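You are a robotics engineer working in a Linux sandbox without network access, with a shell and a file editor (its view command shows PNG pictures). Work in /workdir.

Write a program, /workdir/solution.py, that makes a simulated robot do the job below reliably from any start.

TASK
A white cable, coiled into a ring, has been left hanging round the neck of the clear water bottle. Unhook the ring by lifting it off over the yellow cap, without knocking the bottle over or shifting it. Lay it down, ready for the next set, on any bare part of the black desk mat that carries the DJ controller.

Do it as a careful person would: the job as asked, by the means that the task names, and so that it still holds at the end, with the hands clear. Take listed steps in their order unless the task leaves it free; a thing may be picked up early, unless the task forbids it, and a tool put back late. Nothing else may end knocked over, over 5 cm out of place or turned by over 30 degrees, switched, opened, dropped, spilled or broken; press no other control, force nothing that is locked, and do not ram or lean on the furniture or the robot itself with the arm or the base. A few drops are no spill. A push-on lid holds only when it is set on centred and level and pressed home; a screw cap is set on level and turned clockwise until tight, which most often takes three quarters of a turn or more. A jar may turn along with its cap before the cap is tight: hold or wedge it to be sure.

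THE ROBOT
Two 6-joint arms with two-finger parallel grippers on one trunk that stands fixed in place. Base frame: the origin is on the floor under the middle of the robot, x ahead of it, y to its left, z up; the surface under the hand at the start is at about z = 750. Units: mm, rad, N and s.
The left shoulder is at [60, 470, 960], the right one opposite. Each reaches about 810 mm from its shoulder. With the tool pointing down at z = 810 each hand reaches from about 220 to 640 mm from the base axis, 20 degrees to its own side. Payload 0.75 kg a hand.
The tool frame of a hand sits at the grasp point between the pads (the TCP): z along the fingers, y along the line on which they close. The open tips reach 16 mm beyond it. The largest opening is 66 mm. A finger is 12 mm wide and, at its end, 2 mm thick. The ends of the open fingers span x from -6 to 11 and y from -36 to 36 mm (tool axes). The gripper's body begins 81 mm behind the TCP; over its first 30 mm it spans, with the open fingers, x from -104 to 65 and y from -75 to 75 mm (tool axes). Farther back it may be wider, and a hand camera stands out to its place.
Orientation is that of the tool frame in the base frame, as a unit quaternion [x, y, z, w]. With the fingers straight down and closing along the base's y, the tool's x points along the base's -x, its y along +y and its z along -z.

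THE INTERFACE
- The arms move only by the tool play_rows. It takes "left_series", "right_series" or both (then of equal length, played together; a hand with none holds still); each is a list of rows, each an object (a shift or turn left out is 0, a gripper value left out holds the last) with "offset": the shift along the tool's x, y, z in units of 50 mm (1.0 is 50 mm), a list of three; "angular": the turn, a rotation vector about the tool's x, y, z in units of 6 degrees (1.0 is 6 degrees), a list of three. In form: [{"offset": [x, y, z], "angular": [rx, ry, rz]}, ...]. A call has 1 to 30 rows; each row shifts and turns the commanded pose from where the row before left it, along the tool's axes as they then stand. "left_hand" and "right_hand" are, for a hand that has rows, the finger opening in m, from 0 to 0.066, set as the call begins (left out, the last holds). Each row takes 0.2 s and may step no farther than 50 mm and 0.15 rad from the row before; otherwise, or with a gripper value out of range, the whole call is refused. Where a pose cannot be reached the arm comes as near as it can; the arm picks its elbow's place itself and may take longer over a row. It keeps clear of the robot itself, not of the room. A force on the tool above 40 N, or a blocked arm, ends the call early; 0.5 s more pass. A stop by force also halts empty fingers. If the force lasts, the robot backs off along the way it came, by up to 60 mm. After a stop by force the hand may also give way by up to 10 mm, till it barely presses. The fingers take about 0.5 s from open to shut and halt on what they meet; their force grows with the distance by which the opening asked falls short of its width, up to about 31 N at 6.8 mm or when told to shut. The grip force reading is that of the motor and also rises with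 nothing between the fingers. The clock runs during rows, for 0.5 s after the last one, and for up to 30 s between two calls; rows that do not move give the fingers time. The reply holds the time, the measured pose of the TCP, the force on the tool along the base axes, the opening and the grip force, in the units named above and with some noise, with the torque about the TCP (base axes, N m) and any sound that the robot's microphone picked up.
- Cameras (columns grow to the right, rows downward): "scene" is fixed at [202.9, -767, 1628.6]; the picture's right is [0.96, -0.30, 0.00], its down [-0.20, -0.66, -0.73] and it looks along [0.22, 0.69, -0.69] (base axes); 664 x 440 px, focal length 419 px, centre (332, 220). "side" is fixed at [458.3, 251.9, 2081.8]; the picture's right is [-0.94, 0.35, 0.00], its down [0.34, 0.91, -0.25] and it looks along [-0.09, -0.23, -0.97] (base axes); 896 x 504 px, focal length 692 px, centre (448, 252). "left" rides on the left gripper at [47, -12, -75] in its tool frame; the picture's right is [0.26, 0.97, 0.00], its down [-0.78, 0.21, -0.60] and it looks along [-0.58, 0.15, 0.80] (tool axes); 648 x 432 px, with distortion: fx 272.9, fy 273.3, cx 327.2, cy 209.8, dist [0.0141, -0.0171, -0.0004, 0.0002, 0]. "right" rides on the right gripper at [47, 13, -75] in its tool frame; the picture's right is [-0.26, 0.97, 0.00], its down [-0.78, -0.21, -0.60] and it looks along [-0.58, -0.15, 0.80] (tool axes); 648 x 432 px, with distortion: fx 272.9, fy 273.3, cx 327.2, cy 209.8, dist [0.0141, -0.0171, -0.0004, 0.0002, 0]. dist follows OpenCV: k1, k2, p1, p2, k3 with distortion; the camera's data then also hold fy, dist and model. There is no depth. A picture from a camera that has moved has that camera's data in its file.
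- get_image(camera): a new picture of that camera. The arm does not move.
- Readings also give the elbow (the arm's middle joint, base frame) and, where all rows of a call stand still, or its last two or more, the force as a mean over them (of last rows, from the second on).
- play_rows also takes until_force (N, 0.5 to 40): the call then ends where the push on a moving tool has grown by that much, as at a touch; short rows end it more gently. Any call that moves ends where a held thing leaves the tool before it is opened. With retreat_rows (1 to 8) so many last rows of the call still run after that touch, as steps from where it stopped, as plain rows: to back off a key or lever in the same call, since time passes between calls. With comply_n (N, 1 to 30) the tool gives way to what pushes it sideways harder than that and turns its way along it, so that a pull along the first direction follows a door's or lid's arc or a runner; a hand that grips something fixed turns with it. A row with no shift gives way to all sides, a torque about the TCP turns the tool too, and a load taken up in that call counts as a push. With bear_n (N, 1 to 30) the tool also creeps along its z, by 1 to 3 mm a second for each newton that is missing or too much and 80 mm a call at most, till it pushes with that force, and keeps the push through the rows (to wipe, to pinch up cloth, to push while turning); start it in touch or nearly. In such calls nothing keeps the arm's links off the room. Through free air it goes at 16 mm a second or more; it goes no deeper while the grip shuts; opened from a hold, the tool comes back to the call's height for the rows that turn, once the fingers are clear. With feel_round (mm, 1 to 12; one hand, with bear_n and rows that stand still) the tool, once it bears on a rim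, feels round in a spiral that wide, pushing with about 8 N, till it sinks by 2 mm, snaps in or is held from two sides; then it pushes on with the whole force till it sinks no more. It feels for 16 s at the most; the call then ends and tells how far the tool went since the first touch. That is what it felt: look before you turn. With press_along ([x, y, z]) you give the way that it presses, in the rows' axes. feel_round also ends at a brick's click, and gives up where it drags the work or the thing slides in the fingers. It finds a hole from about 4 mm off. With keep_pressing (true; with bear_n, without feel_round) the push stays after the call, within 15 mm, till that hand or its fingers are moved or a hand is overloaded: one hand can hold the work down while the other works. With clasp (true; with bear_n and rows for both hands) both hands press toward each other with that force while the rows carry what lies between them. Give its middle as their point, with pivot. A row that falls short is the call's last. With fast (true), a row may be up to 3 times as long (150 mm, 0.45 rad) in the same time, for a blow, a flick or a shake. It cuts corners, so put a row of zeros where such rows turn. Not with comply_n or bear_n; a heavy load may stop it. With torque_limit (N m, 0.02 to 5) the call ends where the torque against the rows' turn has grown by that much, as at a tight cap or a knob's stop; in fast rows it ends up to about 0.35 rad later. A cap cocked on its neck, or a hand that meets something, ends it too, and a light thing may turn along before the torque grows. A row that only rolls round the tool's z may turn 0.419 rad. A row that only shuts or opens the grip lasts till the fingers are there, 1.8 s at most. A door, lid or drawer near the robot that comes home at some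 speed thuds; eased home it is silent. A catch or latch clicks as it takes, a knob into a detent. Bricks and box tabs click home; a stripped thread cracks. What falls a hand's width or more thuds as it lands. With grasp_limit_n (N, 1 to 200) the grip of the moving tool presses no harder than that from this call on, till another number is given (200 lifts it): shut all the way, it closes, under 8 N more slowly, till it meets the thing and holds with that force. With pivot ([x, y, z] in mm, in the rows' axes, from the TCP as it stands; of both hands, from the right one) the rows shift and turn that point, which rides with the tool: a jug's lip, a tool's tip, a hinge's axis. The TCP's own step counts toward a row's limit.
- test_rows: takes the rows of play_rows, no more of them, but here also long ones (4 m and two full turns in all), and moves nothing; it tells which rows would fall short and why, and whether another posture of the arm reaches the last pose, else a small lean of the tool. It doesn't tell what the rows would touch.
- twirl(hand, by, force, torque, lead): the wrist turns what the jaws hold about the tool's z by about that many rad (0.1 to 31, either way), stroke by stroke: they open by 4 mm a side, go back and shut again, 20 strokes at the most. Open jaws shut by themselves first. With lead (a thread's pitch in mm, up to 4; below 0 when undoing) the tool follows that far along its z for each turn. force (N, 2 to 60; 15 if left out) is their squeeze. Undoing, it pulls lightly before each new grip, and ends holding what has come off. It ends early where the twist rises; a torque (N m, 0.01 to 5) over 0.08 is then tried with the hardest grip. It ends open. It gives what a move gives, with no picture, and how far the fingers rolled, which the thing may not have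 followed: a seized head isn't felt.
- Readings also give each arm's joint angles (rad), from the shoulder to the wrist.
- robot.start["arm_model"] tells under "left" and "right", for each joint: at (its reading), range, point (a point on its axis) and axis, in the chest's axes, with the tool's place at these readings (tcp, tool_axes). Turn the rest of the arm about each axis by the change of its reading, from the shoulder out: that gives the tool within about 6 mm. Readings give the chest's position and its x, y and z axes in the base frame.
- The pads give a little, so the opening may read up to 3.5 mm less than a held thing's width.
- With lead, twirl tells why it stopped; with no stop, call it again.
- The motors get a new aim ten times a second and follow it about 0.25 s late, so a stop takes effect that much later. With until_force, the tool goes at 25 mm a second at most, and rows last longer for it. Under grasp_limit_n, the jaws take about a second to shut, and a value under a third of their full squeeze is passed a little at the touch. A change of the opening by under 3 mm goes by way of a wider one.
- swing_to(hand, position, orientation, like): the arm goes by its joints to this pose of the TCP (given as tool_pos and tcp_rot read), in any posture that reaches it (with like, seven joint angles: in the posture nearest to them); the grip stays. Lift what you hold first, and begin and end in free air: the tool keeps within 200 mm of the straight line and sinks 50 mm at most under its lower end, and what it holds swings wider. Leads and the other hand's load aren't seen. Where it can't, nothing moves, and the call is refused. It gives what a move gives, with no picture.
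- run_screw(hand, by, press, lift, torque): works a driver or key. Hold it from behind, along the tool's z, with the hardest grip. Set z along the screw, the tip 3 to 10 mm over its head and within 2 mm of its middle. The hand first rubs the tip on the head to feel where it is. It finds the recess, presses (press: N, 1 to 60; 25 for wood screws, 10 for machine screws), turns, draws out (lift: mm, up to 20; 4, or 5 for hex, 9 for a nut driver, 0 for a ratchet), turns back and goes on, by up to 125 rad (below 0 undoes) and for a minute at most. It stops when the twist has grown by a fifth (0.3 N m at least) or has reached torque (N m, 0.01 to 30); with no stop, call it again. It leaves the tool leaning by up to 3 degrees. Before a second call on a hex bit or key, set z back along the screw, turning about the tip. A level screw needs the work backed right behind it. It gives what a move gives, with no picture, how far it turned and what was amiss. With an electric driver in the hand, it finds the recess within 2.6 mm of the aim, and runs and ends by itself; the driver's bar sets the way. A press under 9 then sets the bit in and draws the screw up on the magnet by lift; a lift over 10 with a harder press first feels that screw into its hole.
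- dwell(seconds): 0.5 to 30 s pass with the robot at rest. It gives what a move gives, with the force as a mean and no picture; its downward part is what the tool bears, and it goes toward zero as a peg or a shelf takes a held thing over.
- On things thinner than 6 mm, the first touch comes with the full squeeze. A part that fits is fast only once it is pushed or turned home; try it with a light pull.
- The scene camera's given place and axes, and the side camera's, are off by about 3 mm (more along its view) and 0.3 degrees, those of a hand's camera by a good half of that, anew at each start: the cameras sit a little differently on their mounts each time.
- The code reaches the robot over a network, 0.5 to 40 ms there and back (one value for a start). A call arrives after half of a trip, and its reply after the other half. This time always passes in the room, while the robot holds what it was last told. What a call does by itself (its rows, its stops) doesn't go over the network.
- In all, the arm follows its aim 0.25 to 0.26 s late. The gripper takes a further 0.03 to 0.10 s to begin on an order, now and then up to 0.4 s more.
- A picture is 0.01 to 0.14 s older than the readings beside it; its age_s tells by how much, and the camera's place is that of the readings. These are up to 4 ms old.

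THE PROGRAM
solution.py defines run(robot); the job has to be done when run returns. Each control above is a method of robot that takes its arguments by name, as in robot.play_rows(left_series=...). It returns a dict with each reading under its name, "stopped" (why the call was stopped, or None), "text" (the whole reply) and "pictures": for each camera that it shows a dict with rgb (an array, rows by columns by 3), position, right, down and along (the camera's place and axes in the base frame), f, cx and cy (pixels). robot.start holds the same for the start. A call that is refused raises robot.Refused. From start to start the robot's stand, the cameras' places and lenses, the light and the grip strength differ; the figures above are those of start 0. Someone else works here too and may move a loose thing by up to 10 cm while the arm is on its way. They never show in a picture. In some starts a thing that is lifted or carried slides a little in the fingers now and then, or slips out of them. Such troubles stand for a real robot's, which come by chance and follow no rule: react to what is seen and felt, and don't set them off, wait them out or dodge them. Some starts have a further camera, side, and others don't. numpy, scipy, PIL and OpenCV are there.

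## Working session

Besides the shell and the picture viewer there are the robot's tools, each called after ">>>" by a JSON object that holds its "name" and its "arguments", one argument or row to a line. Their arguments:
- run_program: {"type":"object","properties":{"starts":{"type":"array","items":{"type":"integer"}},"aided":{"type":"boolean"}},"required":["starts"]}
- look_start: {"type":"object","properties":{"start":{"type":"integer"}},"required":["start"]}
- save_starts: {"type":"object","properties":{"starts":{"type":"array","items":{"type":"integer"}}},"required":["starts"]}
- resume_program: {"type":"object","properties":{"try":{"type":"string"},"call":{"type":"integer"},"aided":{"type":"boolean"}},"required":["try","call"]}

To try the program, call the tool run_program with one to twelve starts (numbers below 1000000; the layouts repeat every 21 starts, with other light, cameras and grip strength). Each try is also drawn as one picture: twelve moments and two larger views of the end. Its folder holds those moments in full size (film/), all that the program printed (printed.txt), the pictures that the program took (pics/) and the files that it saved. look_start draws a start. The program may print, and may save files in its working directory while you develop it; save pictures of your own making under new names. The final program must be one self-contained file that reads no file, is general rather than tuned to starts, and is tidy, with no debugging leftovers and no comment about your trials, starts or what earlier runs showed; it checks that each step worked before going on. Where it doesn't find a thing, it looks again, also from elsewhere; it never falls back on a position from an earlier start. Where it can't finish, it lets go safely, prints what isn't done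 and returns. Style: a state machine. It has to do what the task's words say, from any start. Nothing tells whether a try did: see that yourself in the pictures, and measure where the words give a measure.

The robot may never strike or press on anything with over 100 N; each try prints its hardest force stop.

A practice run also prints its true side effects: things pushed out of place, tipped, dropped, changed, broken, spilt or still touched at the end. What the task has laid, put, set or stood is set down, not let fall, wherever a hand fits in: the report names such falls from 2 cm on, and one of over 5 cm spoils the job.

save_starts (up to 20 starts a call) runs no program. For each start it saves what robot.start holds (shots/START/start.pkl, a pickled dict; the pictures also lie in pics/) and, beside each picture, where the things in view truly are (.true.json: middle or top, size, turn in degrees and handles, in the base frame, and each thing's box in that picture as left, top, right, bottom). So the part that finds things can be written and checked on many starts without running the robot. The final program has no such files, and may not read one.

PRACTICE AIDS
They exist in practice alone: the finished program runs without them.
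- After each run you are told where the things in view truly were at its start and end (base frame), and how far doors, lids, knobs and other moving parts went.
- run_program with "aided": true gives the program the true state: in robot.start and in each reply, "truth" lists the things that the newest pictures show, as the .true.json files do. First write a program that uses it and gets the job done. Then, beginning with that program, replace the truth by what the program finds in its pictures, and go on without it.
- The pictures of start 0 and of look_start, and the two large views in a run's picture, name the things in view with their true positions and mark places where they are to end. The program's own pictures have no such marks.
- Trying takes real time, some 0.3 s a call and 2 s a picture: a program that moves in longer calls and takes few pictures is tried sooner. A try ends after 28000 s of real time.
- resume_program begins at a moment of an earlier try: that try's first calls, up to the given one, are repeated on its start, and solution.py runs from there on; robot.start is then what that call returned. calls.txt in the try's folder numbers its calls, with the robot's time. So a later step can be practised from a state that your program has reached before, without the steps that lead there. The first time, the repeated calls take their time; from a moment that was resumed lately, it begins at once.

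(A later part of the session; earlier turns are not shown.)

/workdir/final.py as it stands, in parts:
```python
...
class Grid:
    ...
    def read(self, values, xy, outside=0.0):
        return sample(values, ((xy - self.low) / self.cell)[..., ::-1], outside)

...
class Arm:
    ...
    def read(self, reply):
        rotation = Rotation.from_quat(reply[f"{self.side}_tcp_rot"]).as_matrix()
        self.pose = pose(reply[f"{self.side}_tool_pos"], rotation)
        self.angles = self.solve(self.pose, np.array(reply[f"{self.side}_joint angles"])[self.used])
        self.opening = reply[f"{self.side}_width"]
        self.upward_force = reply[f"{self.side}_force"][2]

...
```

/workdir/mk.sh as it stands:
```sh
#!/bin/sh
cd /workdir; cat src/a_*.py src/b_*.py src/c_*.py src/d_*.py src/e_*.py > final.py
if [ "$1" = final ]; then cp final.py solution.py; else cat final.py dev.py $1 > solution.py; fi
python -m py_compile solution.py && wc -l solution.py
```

>>> {"name": "run_program", "arguments": {
  "starts": [26,22,31,32],
  "aided": true
}}

```text
start 26: the program ran to its end; ended at 708 s after 361 calls; force stops 0; side effects: usb cable was dropped, not set down; picture: runs/017_start26/film.png
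truly, at the start (base frame, mm): coiled cable middle [393.0, 150.0, 906.0], turned 1.0 degrees; desk mat middle [364.0, -237.0, 751.0], turned -90.0 degrees; lid middle [370.0, 150.0, 960.0], turned -90.0 degrees; water bottle middle [370.0, 150.0, 856.0], turned -90.0 degrees; left treble knob middle [350.0, -217.0, 794.0], turned to -0.0 degrees (shut -140.0, open 140.0); browse knob middle [368.0, -243.0, 794.0], turned to -0.0 degrees (shut 0.0, open 360.0); left gain knob middle [373.0, -217.0, 794.0], turned to 40.0 degrees (shut -140.0, open 140.0); left bass knob middle [328.0, -216.0, 794.0], turned to -0.0 degrees (shut -140.0, open 140.0); headphone level knob middle [326.0, -242.0, 793.0], turned to -0.0 degrees (shut -140.0, open 140.0); right treble knob middle [350.0, -269.0, 794.0], turned to -0.0 degrees (shut -140.0, open 140.0); right gain knob middle [372.0, -269.0, 794.0], turned to 40.0 degrees (shut -140.0, open 140.0); left filter knob middle [305.0, -216.0, 794.0], turned to -0.0 degrees (shut -140.0, open 140.0); right bass knob middle [327.0, -268.0, 794.0], turned to -0.0 degrees (shut -140.0, open 140.0); left load key middle [347.0, -236.0, 787.0], slid to -0.0 (shut 0.0, open 2.0); right load key middle [347.0, -249.0, 787.0], slid to -0.0 (shut 0.0, open 2.0); right filter knob middle [305.0, -268.0, 794.0], turned to -0.0 degrees (shut -140.0, open 140.0)
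truly, at the end (base frame, mm): coiled cable middle [284.0, 225.0, 781.0], turned 159.0 degrees; desk mat middle [364.0, -237.0, 751.0], turned -90.0 degrees; speaker volume down key middle [327.0, -688.0, 817.0], slid to -0.0 (shut 0.0, open 2.0); speaker volume up key middle [318.0, -701.0, 817.0], slid to -0.0 (shut 0.0, open 2.0); speaker pairing key middle [308.0, -713.0, 817.0], slid to -0.0 (shut 0.0, open 2.0); speaker power key middle [299.0, -726.0, 817.0], slid to -0.0 (shut 0.0, open 2.0); sixth sample pad middle [225.0, -605.0, 774.0], slid to -0.0 (shut 0.0, open 2.0); seventh sample pad middle [205.0, -630.0, 774.0], slid to -0.0 (shut 0.0, open 2.0); second sample pad middle [249.0, -623.0, 774.0], slid to -0.0 (shut 0.0, open 2.0); third sample pad middle [229.0, -649.0, 774.0], slid to -0.0 (shut 0.0, open 2.0); fifth sample pad middle [245.0, -579.0, 774.0], slid to -0.0 (shut 0.0, open 2.0); eighth sample pad middle [185.0, -656.0, 774.0], slid to -0.0 (shut 0.0, open 2.0); first sample pad middle [269.0, -597.0, 774.0], slid to -0.0 (shut 0.0, open 2.0); fourth sample pad middle [210.0, -675.0, 774.0], slid to -0.0 (shut 0.0, open 2.0); roll mode key middle [273.0, -641.0, 774.0], slid to -0.0 (shut 0.0, open 2.0); cues mode key middle [253.0, -667.0, 774.0], slid to -0.0 (shut 0.0, open 2.0)
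truly, parts that move: left treble knob turns from -140 (shut) to 140 (open) degrees: -0 at the start, -0 to -0 on the way, -0 at the end; browse knob turns from 0 (shut) to 360 (open) degrees: -0 at the start, -0 to -0 on the way, -0 at the end; left gain knob turns from -140 (shut) to 140 (open) degrees: 40 at the start, 40 to 40 on the way, 40 at the end; left bass knob turns from -140 (shut) to 140 (open) degrees: -0 at the start, -0 to -0 on the way, -0 at the end; headphone level knob turns from -140 (shut) to 140 (open) degrees: -0 at the start, -0 to -0 on the way, -0 at the end; right treble knob turns from -140 (shut) to 140 (open) degrees: -0 at the start, -0 to -0 on the way, -0 at the end; right gain knob turns from -140 (shut) to 140 (open) degrees: 40 at the start, 40 to 40 on the way, 40 at the end; left filter knob turns from -140 (shut) to 140 (open) degrees: -0 at the start, -0 to -0 on the way, -0 at the end
FAULT ['dropat,30,80,990,10,-50']
CARRY: injected: the held thing left the tool
SEARCH_DESK: the ring is not found
SEARCH_DESK: the ring is not found
SEARCH_DESK: the ring is not found
SEARCH_DESK: the ring is not found
Not done: the ring is not laid on the bare mat.

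start 22: the program ran to its end; ended at 183 s after 137 calls; force stops 0; side effects: none; picture: runs/017_start22/film.png
truly, at the start (base frame, mm): coiled cable middle [393.0, 100.0, 906.0], turned 1.0 degrees; desk mat middle [364.0, -287.0, 751.0], turned -90.0 degrees; lid middle [370.0, 100.0, 960.0], turned -90.0 degrees; water bottle middle [370.0, 100.0, 856.0], turned -90.0 degrees; left tempo fader middle [252.0, -158.0, 791.0], slid to 18.0 (shut 0.0, open 36.0); left jog wheel middle [329.0, -202.0, 793.0], turned to -0.0 degrees (shut 0.0, open 360.0); left deck first pad middle [269.0, -180.0, 787.0], slid to -0.0 (shut 0.0, open 2.0); left pad mode key middle [253.0, -180.0, 787.0], slid to -0.0 (shut 0.0, open 2.0); left filter knob middle [305.0, -266.0, 794.0], turned to -0.0 degrees (shut -140.0, open 140.0); left deck second pad middle [268.0, -199.0, 787.0], slid to -0.0 (shut 0.0, open 2.0); left bass knob middle [328.0, -266.0, 794.0], turned to -0.0 degrees (shut -140.0, open 140.0); left deck third pad middle [268.0, -219.0, 787.0], slid to -0.0 (shut 0.0, open 2.0); left channel fader middle [285.0, -267.0, 792.0], slid to 36.0 (shut 0.0, open 36.0); left play key middle [235.0, -182.0, 787.0], slid to -0.0 (shut 0.0, open 2.0); left deck fourth pad middle [268.0, -238.0, 787.0], slid to -0.0 (shut 0.0, open 2.0); left treble knob middle [350.0, -267.0, 794.0], turned to -0.0 degrees (shut -140.0, open 140.0)
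truly, at the end (base frame, mm): coiled cable middle [283.0, -61.0, 760.0], turned 8.0 degrees; desk mat middle [365.0, -287.0, 751.0], turned -90.0 degrees; lid middle [370.0, 100.0, 960.0], turned -90.0 degrees; water bottle middle [370.0, 100.0, 856.0], turned -90.0 degrees; slim mixer right fader middle [263.0, -536.0, 792.0], slid to 4.1 (shut 0.0, open 42.0); slim mixer crossfader middle [239.0, -524.0, 792.0], slid to 36.0 (shut 0.0, open 36.0); speaker volume down key middle [327.0, -738.0, 817.0], slid to -0.0 (shut 0.0, open 2.0); fifth sample pad middle [245.0, -629.0, 774.0], slid to -0.0 (shut 0.0, open 2.0); fourth bank key middle [255.0, -600.0, 773.0], slid to -0.0 (shut 0.0, open 2.0); third bank key middle [269.0, -610.0, 773.0], slid to -0.0 (shut 0.0, open 2.0); sixth sample pad middle [225.0, -655.0, 774.0], slid to -0.0 (shut 0.0, open 2.0); speaker volume up key middle [318.0, -751.0, 817.0], slid to -0.0 (shut 0.0, open 2.0); first sample pad middle [269.0, -647.0, 774.0], slid to -0.0 (shut 0.0, open 2.0); second bank key middle [282.0, -620.0, 774.0], slid to -0.0 (shut 0.0, open 2.0); second sample pad middle [249.0, -673.0, 774.0], slid to -0.0 (shut 0.0, open 2.0); speaker pairing key middle [308.0, -763.0, 817.0], slid to -0.0 (shut 0.0, open 2.0)
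truly, parts that move: left tempo fader slides from 0 (shut) to 36 (open) mm: 18 at the start, 18 to 18 on the way, 18 at the end; left jog wheel turns from 0 (shut) to 360 (open) degrees: -0 at the start, -0 to -0 on the way, -0 at the end; left deck first pad slides from 0 (shut) to 2 (open) mm: -0 at the start, -0 to -0 on the way, -0 at the end; left pad mode key slides from 0 (shut) to 2 (open) mm: -0 at the start, -0 to -0 on the way, -0 at the end; left filter knob turns from -140 (shut) to 140 (open) degrees: -0 at the start, -0 to -0 on the way, -0 at the end; left deck second pad slides from 0 (shut) to 2 (open) mm: -0 at the start, -0 to -0 on the way, -0 at the end; left bass knob turns from -140 (shut) to 140 (open) degrees: -0 at the start, -0 to -0 on the way, -0 at the end; left deck third pad slides from 0 (shut) to 2 (open) mm: -0 at the start, -0 to -0 on the way, -0 at the end
FAULT ['dropat,-90,-20,990,-30,60']
CARRY: injected: the held thing left the tool
The ring lies on the bare mat.

start 31: the program ran to its end; ended at 178 s after 124 calls; force stops 0; side effects: none; picture: runs/017_start31/film.png
truly, at the start (base frame, mm): coiled cable middle [393.0, 100.0, 906.0], turned 1.0 degrees; desk mat middle [364.0, -287.0, 751.0], turned -90.0 degrees; lid middle [370.0, 100.0, 960.0], turned -90.0 degrees; water bottle middle [370.0, 100.0, 856.0], turned -90.0 degrees; left tempo fader middle [252.0, -158.0, 791.0], slid to 18.0 (shut 0.0, open 36.0); left filter knob middle [305.0, -266.0, 794.0], turned to -0.0 degrees (shut -140.0, open 140.0); left jog wheel middle [329.0, -202.0, 793.0], turned to -0.0 degrees (shut 0.0, open 360.0); left channel fader middle [285.0, -267.0, 792.0], slid to 36.0 (shut 0.0, open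 36.0); left deck third pad middle [268.0, -219.0, 787.0], slid to -0.0 (shut 0.0, open 2.0); left bass knob middle [328.0, -266.0, 794.0], turned to -0.0 degrees (shut -140.0, open 140.0); left deck fourth pad middle [268.0, -238.0, 787.0], slid to -0.0 (shut 0.0, open 2.0); record player volume knob middle [520.0, 128.0, 808.0], turned to -140.0 degrees (shut -140.0, open 140.0); left deck second pad middle [268.0, -199.0, 787.0], slid to -0.0 (shut 0.0, open 2.0); main level knob middle [283.0, -292.0, 793.0], turned to 50.0 degrees (shut -140.0, open 140.0); left deck first pad middle [269.0, -180.0, 787.0], slid to -0.0 (shut 0.0, open 2.0); crossfader middle [231.0, -271.0, 792.0], slid to 0.8 (shut 0.0, open 42.0)
truly, at the end (base frame, mm): coiled cable middle [289.0, -77.0, 760.0], turned -2.0 degrees; desk mat middle [364.0, -287.0, 751.0], turned -90.0 degrees; lid middle [370.0, 100.0, 960.0], turned -90.0 degrees; water bottle middle [370.0, 100.0, 856.0], turned -90.0 degrees; slim mixer right fader middle [263.0, -536.0, 792.0], slid to 4.2 (shut 0.0, open 42.0); speaker volume down key middle [327.0, -738.0, 817.0], slid to -0.0 (shut 0.0, open 2.0); slim mixer crossfader middle [238.0, -524.0, 792.0], slid to 36.0 (shut 0.0, open 36.0); speaker volume up key middle [317.0, -751.0, 817.0], slid to -0.0 (shut 0.0, open 2.0); fifth sample pad middle [245.0, -629.0, 774.0], slid to -0.0 (shut 0.0, open 2.0); sixth sample pad middle [225.0, -655.0, 774.0], slid to -0.0 (shut 0.0, open 2.0); fourth bank key middle [255.0, -600.0, 773.0], slid to -0.0 (shut 0.0, open 2.0); third bank key middle [268.0, -610.0, 773.0], slid to -0.0 (shut 0.0, open 2.0); speaker pairing key middle [308.0, -763.0, 817.0], slid to -0.0 (shut 0.0, open 2.0); first sample pad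 middle [269.0, -647.0, 774.0], slid to -0.0 (shut 0.0, open 2.0); second bank key middle [282.0, -620.0, 774.0], slid to -0.0 (shut 0.0, open 2.0); second sample pad middle [249.0, -673.0, 774.0], slid to -0.0 (shut 0.0, open 2.0)
truly, parts that move: left tempo fader slides from 0 (shut) to 36 (open) mm: 18 at the start, 18 to 18 on the way, 18 at the end; left filter knob turns from -140 (shut) to 140 (open) degrees: -0 at the start, -0 to -0 on the way, -0 at the end; left jog wheel turns from 0 (shut) to 360 (open) degrees: -0 at the start, -0 to -0 on the way, -0 at the end; left channel fader slides from 0 (shut) to 36 (open) mm: 36 at the start, 36 to 36 on the way, 36 at the end; left deck third pad slides from 0 (shut) to 2 (open) mm: -0 at the start, -0 to -0 on the way, -0 at the end; left bass knob turns from -140 (shut) to 140 (open) degrees: -0 at the start, -0 to -0 on the way, -0 at the end; left deck fourth pad slides from 0 (shut) to 2 (open) mm: -0 at the start, -0 to -0 on the way, -0 at the end; record player volume knob turns from -140 (shut) to 140 (open) degrees: -140 at the start, -140 to -140 on the way, -140 at the end
FAULT ['dropat,-80,60,985,0,0']
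CARRY: injected: the held thing left the tool
The ring lies on the bare mat.

start 32: the program ran to its end; ended at 159 s after 122 calls; force stops 0; side effects: none; picture: runs/017_start32/film.png
truly, at the start (base frame, mm): coiled cable middle [393.0, 150.0, 906.0], turned 1.0 degrees; desk mat middle [364.0, -237.0, 751.0], turned -90.0 degrees; lid middle [370.0, 150.0, 960.0], turned -90.0 degrees; left jog wheel middle [329.0, -152.0, 793.0], turned to -0.0 degrees (shut 0.0, open 360.0); left filter knob middle [305.0, -216.0, 794.0], turned to -0.0 degrees (shut -140.0, open 140.0); left bass knob middle [328.0, -216.0, 794.0], turned to -0.0 degrees (shut -140.0, open 140.0); left channel fader middle [285.0, -217.0, 792.0], slid to 36.0 (shut 0.0, open 36.0); left treble knob middle [350.0, -217.0, 794.0], turned to -0.0 degrees (shut -140.0, open 140.0); left deck third pad middle [268.0, -169.0, 787.0], slid to -0.0 (shut 0.0, open 2.0); left deck second pad middle [268.0, -149.0, 787.0], slid to -0.0 (shut 0.0, open 2.0); left deck fourth pad middle [268.0, -188.0, 787.0], slid to -0.0 (shut 0.0, open 2.0); left deck first pad middle [269.0, -130.0, 787.0], slid to -0.0 (shut 0.0, open 2.0); headphone level knob middle [326.0, -242.0, 793.0], turned to -0.0 degrees (shut -140.0, open 140.0); main level knob middle [283.0, -242.0, 793.0], turned to 50.0 degrees (shut -140.0, open 140.0); left gain knob middle [373.0, -217.0, 794.0], turned to 40.0 degrees (shut -140.0, open 140.0); left pad mode key middle [253.0, -130.0, 787.0], slid to -0.0 (shut 0.0, open 2.0)
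truly, at the end (base frame, mm): coiled cable middle [295.0, -25.0, 760.0], turned 19.0 degrees; desk mat middle [365.0, -237.0, 751.0], turned -90.0 degrees; lid middle [370.0, 150.0, 960.0], turned -90.0 degrees; water bottle middle [370.0, 150.0, 856.0], turned -90.0 degrees; speaker volume down key middle [327.0, -688.0, 817.0], slid to -0.0 (shut 0.0, open 2.0); speaker volume up key middle [318.0, -701.0, 817.0], slid to -0.0 (shut 0.0, open 2.0); speaker pairing key middle [308.0, -713.0, 817.0], slid to -0.0 (shut 0.0, open 2.0); speaker power key middle [299.0, -726.0, 817.0], slid to -0.0 (shut 0.0, open 2.0); second sample pad middle [249.0, -623.0, 774.0], slid to -0.0 (shut 0.0, open 2.0); sixth sample pad middle [225.0, -605.0, 774.0], slid to -0.0 (shut 0.0, open 2.0); third sample pad middle [229.0, -649.0, 774.0], slid to -0.0 (shut 0.0, open 2.0); seventh sample pad middle [205.0, -630.0, 774.0], slid to -0.0 (shut 0.0, open 2.0); first sample pad middle [269.0, -597.0, 774.0], slid to -0.0 (shut 0.0, open 2.0); fifth sample pad middle [245.0, -579.0, 774.0], slid to -0.0 (shut 0.0, open 2.0); roll mode key middle [273.0, -641.0, 774.0], slid to -0.0 (shut 0.0, open 2.0); cues mode key middle [253.0, -667.0, 774.0], slid to -0.0 (shut 0.0, open 2.0)
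truly, parts that move: left jog wheel turns from 0 (shut) to 360 (open) degrees: -0 at the start, -0 to -0 on the way, 0 at the end; left filter knob turns from -140 (shut) to 140 (open) degrees: -0 at the start, -0 to -0 on the way, 0 at the end; left bass knob turns from -140 (shut) to 140 (open) degrees: -0 at the start, -0 to -0 on the way, 0 at the end; left channel fader slides from 0 (shut) to 36 (open) mm: 36 at the start, 36 to 36 on the way, 36 at the end; left treble knob turns from -140 (shut) to 140 (open) degrees: -0 at the start, -0 to -0 on the way, 0 at the end; left deck third pad slides from 0 (shut) to 2 (open) mm: -0 at the start, -0 to -0 on the way, -0 at the end; left deck second pad slides from 0 (shut) to 2 (open) mm: -0 at the start, -0 to -0 on the way, -0 at the end; left deck fourth pad slides from 0 (shut) to 2 (open) mm: -0 at the start, -0 to -0 on the way, -0 at the end
FAULT ['dropat,20,-90,985,20,20']
CARRY: injected: the held thing left the tool
The ring lies on the bare mat.
```

```bash
cd /workdir && grep -m1 -o "TRUE (\[284.*" runs/017_start26/trace.txt; grep -o "TRUE (.*)" runs/017_start26/trace.txt | tail -1; ./mk.sh && (python -m pyflakes final.py 2>&1 | head); python - <<'E'
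import ast,re
s=open('/workdir/final.py').read(); t=ast.parse(s)
names=set()
for n in ast.walk(t):
    if isinstance(n,(ast.FunctionDef,ast.ClassDef)): names.add(n.name)
for n in t.body:
    if isinstance(n,ast.Assign):
        for x in ast.walk(n.targets[0]):
            if isinstance(x,ast.Name): names.add(x.id)
print('used once only:',[n for n in sorted(names) if len(re.findall(r'\b'+n+r'\b',s,re.I))<2])
E
```

```text
TRUE ([284.0, 225.0, 781.0], 159.0, 90) [370.0, 150.0, 960.0]
TRUE ([284.0, 225.0, 781.0], 159.0, 90)
1371 solution.py
python3.13: No module named pyflakes
used once only: []
```

>>> {"name": "run_program", "arguments": {
  "starts": [20101,20202,20303,20404,20505,20606,20707,20808,20909,21010,21111,21212]
}}

```text
start 20101: the program ran to its end; ended at 86 s after 69 calls; force stops 0; side effects: none; picture: runs/018_start20101/film.png
truly, at the start (base frame, mm): coiled cable middle [393.0, 100.0, 906.0], turned 1.0 degrees; desk mat middle [364.0, -287.0, 751.0], turned -90.0 degrees; lid middle [370.0, 100.0, 960.0], turned -90.0 degrees; water bottle middle [370.0, 100.0, 856.0], turned -90.0 degrees; left jog wheel middle [329.0, -202.0, 793.0], turned to -0.0 degrees (shut 0.0, open 360.0); left treble knob middle [350.0, -267.0, 794.0], turned to -0.0 degrees (shut -140.0, open 140.0); left gain knob middle [373.0, -267.0, 794.0], turned to 40.0 degrees (shut -140.0, open 140.0); left bass knob middle [328.0, -266.0, 794.0], turned to -0.0 degrees (shut -140.0, open 140.0); left filter knob middle [305.0, -266.0, 794.0], turned to -0.0 degrees (shut -140.0, open 140.0); browse knob middle [368.0, -293.0, 794.0], turned to -0.0 degrees (shut 0.0, open 360.0); headphone level knob middle [326.0, -292.0, 793.0], turned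 to -0.0 degrees (shut -140.0, open 140.0); left load key middle [347.0, -286.0, 787.0], slid to -0.0 (shut 0.0, open 2.0); left channel fader middle [285.0, -267.0, 792.0], slid to 36.0 (shut 0.0, open 36.0); right treble knob middle [350.0, -319.0, 794.0], turned to -0.0 degrees (shut -140.0, open 140.0); left listen key middle [305.0, -283.0, 787.0], slid to -0.0 (shut 0.0, open 2.0); right load key middle [347.0, -300.0, 787.0], slid to -0.0 (shut 0.0, open 2.0)
truly, at the end (base frame, mm): coiled cable middle [291.0, -78.0, 760.0], turned -1.0 degrees; desk mat middle [364.0, -287.0, 751.0], turned -90.0 degrees; lid middle [370.0, 100.0, 960.0], turned -90.0 degrees; water bottle middle [370.0, 100.0, 856.0], turned -90.0 degrees; slim mixer right fader middle [263.0, -536.0, 792.0], slid to 4.1 (shut 0.0, open 42.0); slim mixer crossfader middle [238.0, -524.0, 792.0], slid to 36.0 (shut 0.0, open 36.0); fifth sample pad middle [245.0, -629.0, 774.0], slid to -0.0 (shut 0.0, open 2.0); speaker volume down key middle [327.0, -738.0, 817.0], slid to -0.0 (shut 0.0, open 2.0); fourth bank key middle [255.0, -600.0, 773.0], slid to -0.0 (shut 0.0, open 2.0); sixth sample pad middle [225.0, -655.0, 774.0], slid to -0.0 (shut 0.0, open 2.0); third bank key middle [268.0, -610.0, 773.0], slid to -0.0 (shut 0.0, open 2.0); speaker volume up key middle [317.0, -751.0, 817.0], slid to -0.0 (shut 0.0, open 2.0); first sample pad middle [269.0, -647.0, 774.0], slid to -0.0 (shut 0.0, open 2.0); second bank key middle [282.0, -620.0, 774.0], slid to -0.0 (shut 0.0, open 2.0); second sample pad middle [249.0, -673.0, 774.0], slid to -0.0 (shut 0.0, open 2.0); speaker pairing key middle [308.0, -763.0, 817.0], slid to -0.0 (shut 0.0, open 2.0)
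truly, parts that move: left jog wheel turns from 0 (shut) to 360 (open) degrees: -0 at the start, -0 to -0 on the way, 0 at the end; left treble knob turns from -140 (shut) to 140 (open) degrees: -0 at the start, -0 to -0 on the way, -0 at the end; left gain knob turns from -140 (shut) to 140 (open) degrees: 40 at the start, 40 to 40 on the way, 40 at the end; left bass knob turns from -140 (shut) to 140 (open) degrees: -0 at the start, -0 to -0 on the way, 0 at the end; left filter knob turns from -140 (shut) to 140 (open) degrees: -0 at the start, -0 to -0 on the way, 0 at the end; browse knob turns from 0 (shut) to 360 (open) degrees: -0 at the start, -0 to -0 on the way, -0 at the end; headphone level knob turns from -140 (shut) to 140 (open) degrees: -0 at the start, -0 to -0 on the way, -0 at the end; left load key slides from 0 (shut) to 2 (open) mm: -0 at the start, -0 to -0 on the way, -0 at the end
The ring lies on the bare mat.

start 20202: the program ran to its end; ended at 90 s after 72 calls; force stops 0; side effects: none; picture: runs/018_start20202/film.png
truly, at the start (base frame, mm): coiled cable middle [443.0, 200.0, 906.0], turned 1.0 degrees; desk mat middle [414.0, -187.0, 751.0], turned -90.0 degrees; lid middle [420.0, 200.0, 960.0], turned -90.0 degrees; water bottle middle [420.0, 200.0, 856.0], turned -90.0 degrees; left cue key middle [284.0, -108.0, 787.0], slid to -0.0 (shut 0.0, open 2.0); left play key middle [285.0, -82.0, 787.0], slid to -0.0 (shut 0.0, open 2.0); left tempo fader middle [302.0, -58.0, 791.0], slid to 18.0 (shut 0.0, open 36.0); left beat key middle [284.0, -134.0, 787.0], slid to -0.0 (shut 0.0, open 2.0); left pad mode key middle [303.0, -80.0, 787.0], slid to -0.0 (shut 0.0, open 2.0); left deck second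 pad middle [318.0, -99.0, 787.0], slid to -0.0 (shut 0.0, open 2.0); crossfader middle [281.0, -171.0, 792.0], slid to 0.8 (shut 0.0, open 42.0); left deck third pad middle [318.0, -119.0, 787.0], slid to -0.0 (shut 0.0, open 2.0); left deck first pad middle [319.0, -80.0, 787.0], slid to -0.0 (shut 0.0, open 2.0); left deck fourth pad middle [318.0, -138.0, 787.0], slid to -0.0 (shut 0.0, open 2.0); left channel fader middle [335.0, -167.0, 792.0], slid to 36.0 (shut 0.0, open 36.0); left filter knob middle [355.0, -166.0, 794.0], turned to -0.0 degrees (shut -140.0, open 140.0)
truly, at the end (base frame, mm): coiled cable middle [345.0, 17.0, 760.0], turned -1.0 degrees; desk mat middle [415.0, -187.0, 751.0], turned -90.0 degrees; lid middle [420.0, 200.0, 960.0], turned -90.0 degrees; water bottle middle [420.0, 200.0, 856.0], turned -90.0 degrees; speaker power key middle [349.0, -676.0, 817.0], slid to -0.0 (shut 0.0, open 2.0); speaker pairing key middle [358.0, -663.0, 817.0], slid to -0.0 (shut 0.0, open 2.0); speaker volume up key middle [368.0, -651.0, 817.0], slid to -0.0 (shut 0.0, open 2.0); speaker volume down key middle [377.0, -638.0, 817.0], slid to -0.0 (shut 0.0, open 2.0); eighth sample pad middle [235.0, -606.0, 774.0], slid to -0.0 (shut 0.0, open 2.0); pad controller tap key middle [224.0, -634.0, 773.0], slid to -0.0 (shut 0.0, open 2.0); pad controller shift key middle [210.0, -624.0, 773.0], slid to -0.0 (shut 0.0, open 2.0); pad controller mute key middle [237.0, -644.0, 773.0], slid to -0.0 (shut 0.0, open 2.0); fourth sample pad middle [260.0, -625.0, 774.0], slid to -0.0 (shut 0.0, open 2.0); loop length knob middle [269.0, -669.0, 779.0], turned to 0.0 degrees (shut -140.0, open 140.0); pad controller stop key middle [250.0, -654.0, 773.0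], slid to -0.0 (shut 0.0, open 2.0); seventh sample pad middle [255.0, -580.0, 774.0], slid to -0.0 (shut 0.0, open 2.0)
truly, parts that move: left cue key slides from 0 (shut) to 2 (open) mm: -0 at the start, -0 to -0 on the way, -0 at the end; left play key slides from 0 (shut) to 2 (open) mm: -0 at the start, -0 to -0 on the way, -0 at the end; left tempo fader slides from 0 (shut) to 36 (open) mm: 18 at the start, 18 to 18 on the way, 18 at the end; left beat key slides from 0 (shut) to 2 (open) mm: -0 at the start, -0 to -0 on the way, -0 at the end; left pad mode key slides from 0 (shut) to 2 (open) mm: -0 at the start, -0 to -0 on the way, -0 at the end; left deck second pad slides from 0 (shut) to 2 (open) mm: -0 at the start, -0 to -0 on the way, -0 at the end; crossfader slides from 0 (shut) to 42 (open) mm: 0.8 at the start, 0.8 to 0.8 on the way, 0.8 at the end; left deck third pad slides from 0 (shut) to 2 (open) mm: -0 at the start, -0 to -0 on the way, -0 at the end
The ring lies on the bare mat.

start 20303: the program ran to its end; ended at 83 s after 64 calls; force stops 0; side effects: none; picture: runs/018_start20303/film.png
truly, at the start (base frame, mm): coiled cable middle [393.0, 150.0, 906.0], turned 1.0 degrees; desk mat middle [364.0, -237.0, 751.0], turned -90.0 degrees; lid middle [370.0, 150.0, 960.0], turned -90.0 degrees; water bottle middle [370.0, 150.0, 856.0], turned -90.0 degrees; browse knob middle [368.0, -243.0, 794.0], turned to -0.0 degrees (shut 0.0, open 360.0); right gain knob middle [372.0, -269.0, 794.0], turned to 40.0 degrees (shut -140.0, open 140.0); right treble knob middle [350.0, -269.0, 794.0], turned to -0.0 degrees (shut -140.0, open 140.0); left gain knob middle [373.0, -217.0, 794.0], turned to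 40.0 degrees (shut -140.0, open 140.0); left treble knob middle [350.0, -217.0, 794.0], turned to -0.0 degrees (shut -140.0, open 140.0); right bass knob middle [327.0, -268.0, 794.0], turned to -0.0 degrees (shut -140.0, open 140.0); headphone level knob middle [326.0, -242.0, 793.0], turned to -0.0 degrees (shut -140.0, open 140.0); left bass knob middle [328.0, -216.0, 794.0], turned to -0.0 degrees (shut -140.0, open 140.0); right load key middle [347.0, -249.0, 787.0], slid to -0.0 (shut 0.0, open 2.0); left load key middle [347.0, -236.0, 787.0], slid to -0.0 (shut 0.0, open 2.0); right filter knob middle [305.0, -268.0, 794.0], turned to -0.0 degrees (shut -140.0, open 140.0); left filter knob middle [305.0, -216.0, 794.0], turned to -0.0 degrees (shut -140.0, open 140.0)
truly, at the end (base frame, mm): coiled cable middle [296.0, -14.0, 760.0], turned 2.0 degrees; desk mat middle [364.0, -237.0, 751.0], turned -90.0 degrees; lid middle [370.0, 150.0, 960.0], turned -90.0 degrees; water bottle middle [370.0, 150.0, 856.0], turned -90.0 degrees; speaker volume down key middle [327.0, -688.0, 817.0], slid to -0.0 (shut 0.0, open 2.0); speaker volume up key middle [318.0, -701.0, 817.0], slid to -0.0 (shut 0.0, open 2.0); speaker pairing key middle [308.0, -713.0, 817.0], slid to -0.0 (shut 0.0, open 2.0); speaker power key middle [299.0, -726.0, 817.0], slid to -0.0 (shut 0.0, open 2.0); sixth sample pad middle [225.0, -605.0, 774.0], slid to -0.0 (shut 0.0, open 2.0); seventh sample pad middle [205.0, -630.0, 774.0], slid to -0.0 (shut 0.0, open 2.0); second sample pad middle [249.0, -623.0, 774.0], slid to -0.0 (shut 0.0, open 2.0); third sample pad middle [229.0, -649.0, 774.0], slid to -0.0 (shut 0.0, open 2.0); fifth sample pad middle [245.0, -579.0, 774.0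], slid to -0.0 (shut 0.0, open 2.0); eighth sample pad middle [185.0, -656.0, 774.0], slid to -0.0 (shut 0.0, open 2.0); first sample pad middle [269.0, -597.0, 774.0], slid to -0.0 (shut 0.0, open 2.0); fourth sample pad middle [210.0, -675.0, 774.0], slid to -0.0 (shut 0.0, open 2.0)
truly, parts that move: browse knob turns from 0 (shut) to 360 (open) degrees: -0 at the start, -0 to -0 on the way, -0 at the end; right gain knob turns from -140 (shut) to 140 (open) degrees: 40 at the start, 40 to 40 on the way, 40 at the end; right treble knob turns from -140 (shut) to 140 (open) degrees: -0 at the start, -0 to -0 on the way, -0 at the end; left gain knob turns from -140 (shut) to 140 (open) degrees: 40 at the start, 40 to 40 on the way, 40 at the end; left treble knob turns from -140 (shut) to 140 (open) degrees: -0 at the start, -0 to -0 on the way, -0 at the end; right bass knob turns from -140 (shut) to 140 (open) degrees: -0 at the start, -0 to -0 on the way, -0 at the end; headphone level knob turns from -140 (shut) to 140 (open) degrees: -0 at the start, -0 to -0 on the way, -0 at the end; left bass knob turns from -140 (shut) to 140 (open) degrees: -0 at the start, -0 to -0 on the way, -0 at the end
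The ring lies on the bare mat.

start 20404: the program ran to its end; ended at 86 s after 66 calls; force stops 0; side effects: none; picture: runs/018_start20404/film.png
truly, at the start (base frame, mm): coiled cable middle [393.0, 100.0, 906.0], turned 1.0 degrees; desk mat middle [364.0, -287.0, 751.0], turned -90.0 degrees; lid middle [370.0, 100.0, 960.0], turned -90.0 degrees; water bottle middle [370.0, 100.0, 856.0], turned -90.0 degrees; left jog wheel middle [329.0, -202.0, 793.0], turned to -0.0 degrees (shut 0.0, open 360.0); left tempo fader middle [252.0, -158.0, 791.0], slid to 18.0 (shut 0.0, open 36.0); left deck first pad middle [269.0, -180.0, 787.0], slid to -0.0 (shut 0.0, open 2.0); left deck second pad middle [268.0, -199.0, 787.0], slid to -0.0 (shut 0.0, open 2.0); left pad mode key middle [253.0, -180.0, 787.0], slid to -0.0 (shut 0.0, open 2.0); left deck third pad middle [268.0, -219.0, 787.0], slid to -0.0 (shut 0.0, open 2.0); left play key middle [235.0, -182.0, 787.0], slid to -0.0 (shut 0.0, open 2.0); left filter knob middle [305.0, -266.0, 794.0], turned to -0.0 degrees (shut -140.0, open 140.0); left deck fourth pad middle [268.0, -238.0, 787.0], slid to -0.0 (shut 0.0, open 2.0); left cue key middle [234.0, -208.0, 787.0], slid to -0.0 (shut 0.0, open 2.0); left bass knob middle [328.0, -266.0, 794.0], turned to -0.0 degrees (shut -140.0, open 140.0); left channel fader middle [285.0, -267.0, 792.0], slid to 36.0 (shut 0.0, open 36.0)
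truly, at the end (base frame, mm): coiled cable middle [292.0, -78.0, 760.0], turned 2.0 degrees; desk mat middle [364.0, -287.0, 751.0], turned -90.0 degrees; lid middle [370.0, 100.0, 960.0], turned -90.0 degrees; water bottle middle [370.0, 100.0, 856.0], turned -90.0 degrees; slim mixer right fader middle [263.0, -535.0, 792.0], slid to 4.1 (shut 0.0, open 42.0); speaker volume down key middle [327.0, -738.0, 817.0], slid to -0.0 (shut 0.0, open 2.0); slim mixer crossfader middle [238.0, -524.0, 792.0], slid to 36.0 (shut 0.0, open 36.0); fifth sample pad middle [245.0, -629.0, 774.0], slid to -0.0 (shut 0.0, open 2.0); sixth sample pad middle [225.0, -655.0, 774.0], slid to -0.0 (shut 0.0, open 2.0); speaker volume up key middle [318.0, -751.0, 817.0], slid to -0.0 (shut 0.0, open 2.0); fourth bank key middle [255.0, -600.0, 773.0], slid to -0.0 (shut 0.0, open 2.0); third bank key middle [269.0, -610.0, 773.0], slid to -0.0 (shut 0.0, open 2.0); first sample pad middle [269.0, -647.0, 774.0], slid to -0.0 (shut 0.0, open 2.0); speaker pairing key middle [308.0, -763.0, 817.0], slid to -0.0 (shut 0.0, open 2.0); second sample pad middle [249.0, -673.0, 774.0], slid to -0.0 (shut 0.0, open 2.0); second bank key middle [282.0, -620.0, 774.0], slid to -0.0 (shut 0.0, open 2.0)
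truly, parts that move: left jog wheel turns from 0 (shut) to 360 (open) degrees: -0 at the start, -0 to -0 on the way, 0 at the end; left tempo fader slides from 0 (shut) to 36 (open) mm: 18 at the start, 18 to 18 on the way, 18 at the end; left deck first pad slides from 0 (shut) to 2 (open) mm: -0 at the start, -0 to -0 on the way, -0 at the end; left deck second pad slides from 0 (shut) to 2 (open) mm: -0 at the start, -0 to -0 on the way, -0 at the end; left pad mode key slides from 0 (shut) to 2 (open) mm: -0 at the start, -0 to -0 on the way, -0 at the end; left deck third pad slides from 0 (shut) to 2 (open) mm: -0 at the start, -0 to -0 on the way, -0 at the end; left play key slides from 0 (shut) to 2 (open) mm: -0 at the start, -0 to -0 on the way, -0 at the end; left filter knob turns from -140 (shut) to 140 (open) degrees: -0 at the start, -0 to -0 on the way, 0 at the end
The ring lies on the bare mat.

start 20505: the program ran to its end; ended at 85 s after 67 calls; force stops 0; side effects: none; picture: runs/018_start20505/film.png
truly, at the start (base frame, mm): coiled cable middle [443.0, 200.0, 906.0], turned 1.0 degrees; desk mat middle [414.0, -187.0, 751.0], turned -90.0 degrees; lid middle [420.0, 200.0, 960.0], turned -90.0 degrees; water bottle middle [420.0, 200.0, 856.0], turned -90.0 degrees; left channel fader middle [335.0, -167.0, 792.0], slid to 36.0 (shut 0.0, open 36.0); main level knob middle [333.0, -192.0, 793.0], turned to 50.0 degrees (shut -140.0, open 140.0); left filter knob middle [355.0, -166.0, 794.0], turned to -0.0 degrees (shut -140.0, open 140.0); crossfader middle [281.0, -171.0, 792.0], slid to 0.8 (shut 0.0, open 42.0); left deck fourth pad middle [318.0, -138.0, 787.0], slid to -0.0 (shut 0.0, open 2.0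); left bass knob middle [378.0, -166.0, 794.0], turned to -0.0 degrees (shut -140.0, open 140.0); left beat key middle [284.0, -134.0, 787.0], slid to -0.0 (shut 0.0, open 2.0); right channel fader middle [335.0, -216.0, 792.0], slid to 36.0 (shut 0.0, open 36.0); left deck third pad middle [318.0, -119.0, 787.0], slid to -0.0 (shut 0.0, open 2.0); right filter knob middle [355.0, -218.0, 794.0], turned to -0.0 degrees (shut -140.0, open 140.0); headphone level knob middle [376.0, -192.0, 793.0], turned to -0.0 degrees (shut -140.0, open 140.0); left listen key middle [355.0, -183.0, 787.0], slid to -0.0 (shut 0.0, open 2.0)
truly, at the end (base frame, mm): coiled cable middle [342.0, 13.0, 760.0], turned 3.0 degrees; desk mat middle [415.0, -187.0, 751.0], turned -90.0 degrees; lid middle [420.0, 200.0, 960.0], turned -90.0 degrees; water bottle middle [420.0, 200.0, 856.0], turned -90.0 degrees; speaker power key middle [349.0, -676.0, 817.0], slid to -0.0 (shut 0.0, open 2.0); speaker pairing key middle [358.0, -663.0, 817.0], slid to -0.0 (shut 0.0, open 2.0); speaker volume up key middle [368.0, -651.0, 817.0], slid to -0.0 (shut 0.0, open 2.0); speaker volume down key middle [377.0, -638.0, 817.0], slid to -0.0 (shut 0.0, open 2.0); eighth sample pad middle [235.0, -606.0, 774.0], slid to -0.0 (shut 0.0, open 2.0); pad controller tap key middle [224.0, -634.0, 773.0], slid to -0.0 (shut 0.0, open 2.0); pad controller shift key middle [210.0, -624.0, 773.0], slid to -0.0 (shut 0.0, open 2.0); pad controller mute key middle [237.0, -644.0, 773.0], slid to -0.0 (shut 0.0, open 2.0); fourth sample pad middle [260.0, -625.0, 774.0], slid to -0.0 (shut 0.0, open 2.0); loop length knob middle [269.0, -669.0, 779.0], turned to 0.0 degrees (shut -140.0, open 140.0); pad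 controller stop key middle [250.0, -654.0, 773.0], slid to -0.0 (shut 0.0, open 2.0); seventh sample pad middle [255.0, -580.0, 774.0], slid to -0.0 (shut 0.0, open 2.0)
truly, parts that move: left channel fader slides from 0 (shut) to 36 (open) mm: 36 at the start, 36 to 36 on the way, 36 at the end; main level knob turns from -140 (shut) to 140 (open) degrees: 50 at the start, 50 to 50 on the way, 50 at the end; left filter knob turns from -140 (shut) to 140 (open) degrees: -0 at the start, -0 to -0 on the way, 0 at the end; crossfader slides from 0 (shut) to 42 (open) mm: 0.8 at the start, 0.8 to 0.8 on the way, 0.8 at the end; left deck fourth pad slides from 0 (shut) to 2 (open) mm: -0 at the start, -0 to -0 on the way, -0 at the end; left bass knob turns from -140 (shut) to 140 (open) degrees: -0 at the start, -0 to -0 on the way, 0 at the end; left beat key slides from 0 (shut) to 2 (open) mm: -0 at the start, -0 to -0 on the way, -0 at the end; right channel fader slides from 0 (shut) to 36 (open) mm: 36 at the start, 36 to 36 on the way, 36 at the end
The ring lies on the bare mat.

start 20606: the program ran to its end; ended at 88 s after 71 calls; force stops 0; side effects: none; picture: runs/018_start20606/film.png
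truly, at the start (base frame, mm): coiled cable middle [393.0, 150.0, 906.0], turned 1.0 degrees; desk mat middle [364.0, -237.0, 751.0], turned -90.0 degrees; lid middle [370.0, 150.0, 960.0], turned -90.0 degrees; water bottle middle [370.0, 150.0, 856.0], turned -90.0 degrees; left filter knob middle [305.0, -216.0, 794.0], turned to -0.0 degrees (shut -140.0, open 140.0); left bass knob middle [328.0, -216.0, 794.0], turned to -0.0 degrees (shut -140.0, open 140.0); left channel fader middle [285.0, -217.0, 792.0], slid to 36.0 (shut 0.0, open 36.0); left jog wheel middle [329.0, -152.0, 793.0], turned to -0.0 degrees (shut 0.0, open 360.0); main level knob middle [283.0, -242.0, 793.0], turned to 50.0 degrees (shut -140.0, open 140.0); left treble knob middle [350.0, -217.0, 794.0], turned to -0.0 degrees (shut -140.0, open 140.0); headphone level knob middle [326.0, -242.0, 793.0], turned to -0.0 degrees (shut -140.0, open 140.0); left deck fourth pad middle [268.0, -188.0, 787.0], slid to -0.0 (shut 0.0, open 2.0); left deck third pad middle [268.0, -169.0, 787.0], slid to -0.0 (shut 0.0, open 2.0); left listen key middle [305.0, -233.0, 787.0], slid to -0.0 (shut 0.0, open 2.0); right filter knob middle [305.0, -268.0, 794.0], turned to -0.0 degrees (shut -140.0, open 140.0); left gain knob middle [373.0, -217.0, 794.0], turned to 40.0 degrees (shut -140.0, open 140.0)
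truly, at the end (base frame, mm): coiled cable middle [295.0, -32.0, 760.0], turned 1.0 degrees; desk mat middle [365.0, -237.0, 751.0], turned -90.0 degrees; lid middle [370.0, 150.0, 960.0], turned -90.0 degrees; water bottle middle [370.0, 150.0, 856.0], turned -90.0 degrees; speaker volume down key middle [327.0, -688.0, 817.0], slid to -0.0 (shut 0.0, open 2.0); speaker volume up key middle [318.0, -701.0, 817.0], slid to -0.0 (shut 0.0, open 2.0); speaker pairing key middle [308.0, -713.0, 817.0], slid to -0.0 (shut 0.0, open 2.0); speaker power key middle [299.0, -726.0, 817.0], slid to -0.0 (shut 0.0, open 2.0); sixth sample pad middle [225.0, -605.0, 774.0], slid to -0.0 (shut 0.0, open 2.0); seventh sample pad middle [205.0, -630.0, 774.0], slid to -0.0 (shut 0.0, open 2.0); second sample pad middle [249.0, -623.0, 774.0], slid to -0.0 (shut 0.0, open 2.0); third sample pad middle [229.0, -649.0, 774.0], slid to -0.0 (shut 0.0, open 2.0); fifth sample pad middle [245.0, -579.0, 774.0], slid to -0.0 (shut 0.0, open 2.0); eighth sample pad middle [185.0, -656.0, 774.0], slid to -0.0 (shut 0.0, open 2.0); first sample pad middle [269.0, -597.0, 774.0], slid to -0.0 (shut 0.0, open 2.0); fourth sample pad middle [210.0, -675.0, 774.0], slid to -0.0 (shut 0.0, open 2.0)
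truly, parts that move: left filter knob turns from -140 (shut) to 140 (open) degrees: -0 at the start, -0 to -0 on the way, -0 at the end; left bass knob turns from -140 (shut) to 140 (open) degrees: -0 at the start, -0 to -0 on the way, -0 at the end; left channel fader slides from 0 (shut) to 36 (open) mm: 36 at the start, 36 to 36 on the way, 36 at the end; left jog wheel turns from 0 (shut) to 360 (open) degrees: -0 at the start, -0 to -0 on the way, -0 at the end; main level knob turns from -140 (shut) to 140 (open) degrees: 50 at the start, 50 to 50 on the way, 50 at the end; left treble knob turns from -140 (shut) to 140 (open) degrees: -0 at the start, -0 to -0 on the way, -0 at the end; headphone level knob turns from -140 (shut) to 140 (open) degrees: -0 at the start, -0 to -0 on the way, -0 at the end; left deck fourth pad slides from 0 (shut) to 2 (open) mm: -0 at the start, -0 to -0 on the way, -0 at the end
The ring lies on the bare mat.

start 20707: the program ran to its end; ended at 83 s after 66 calls; force stops 0; side effects: none; picture: runs/018_start20707/film.png
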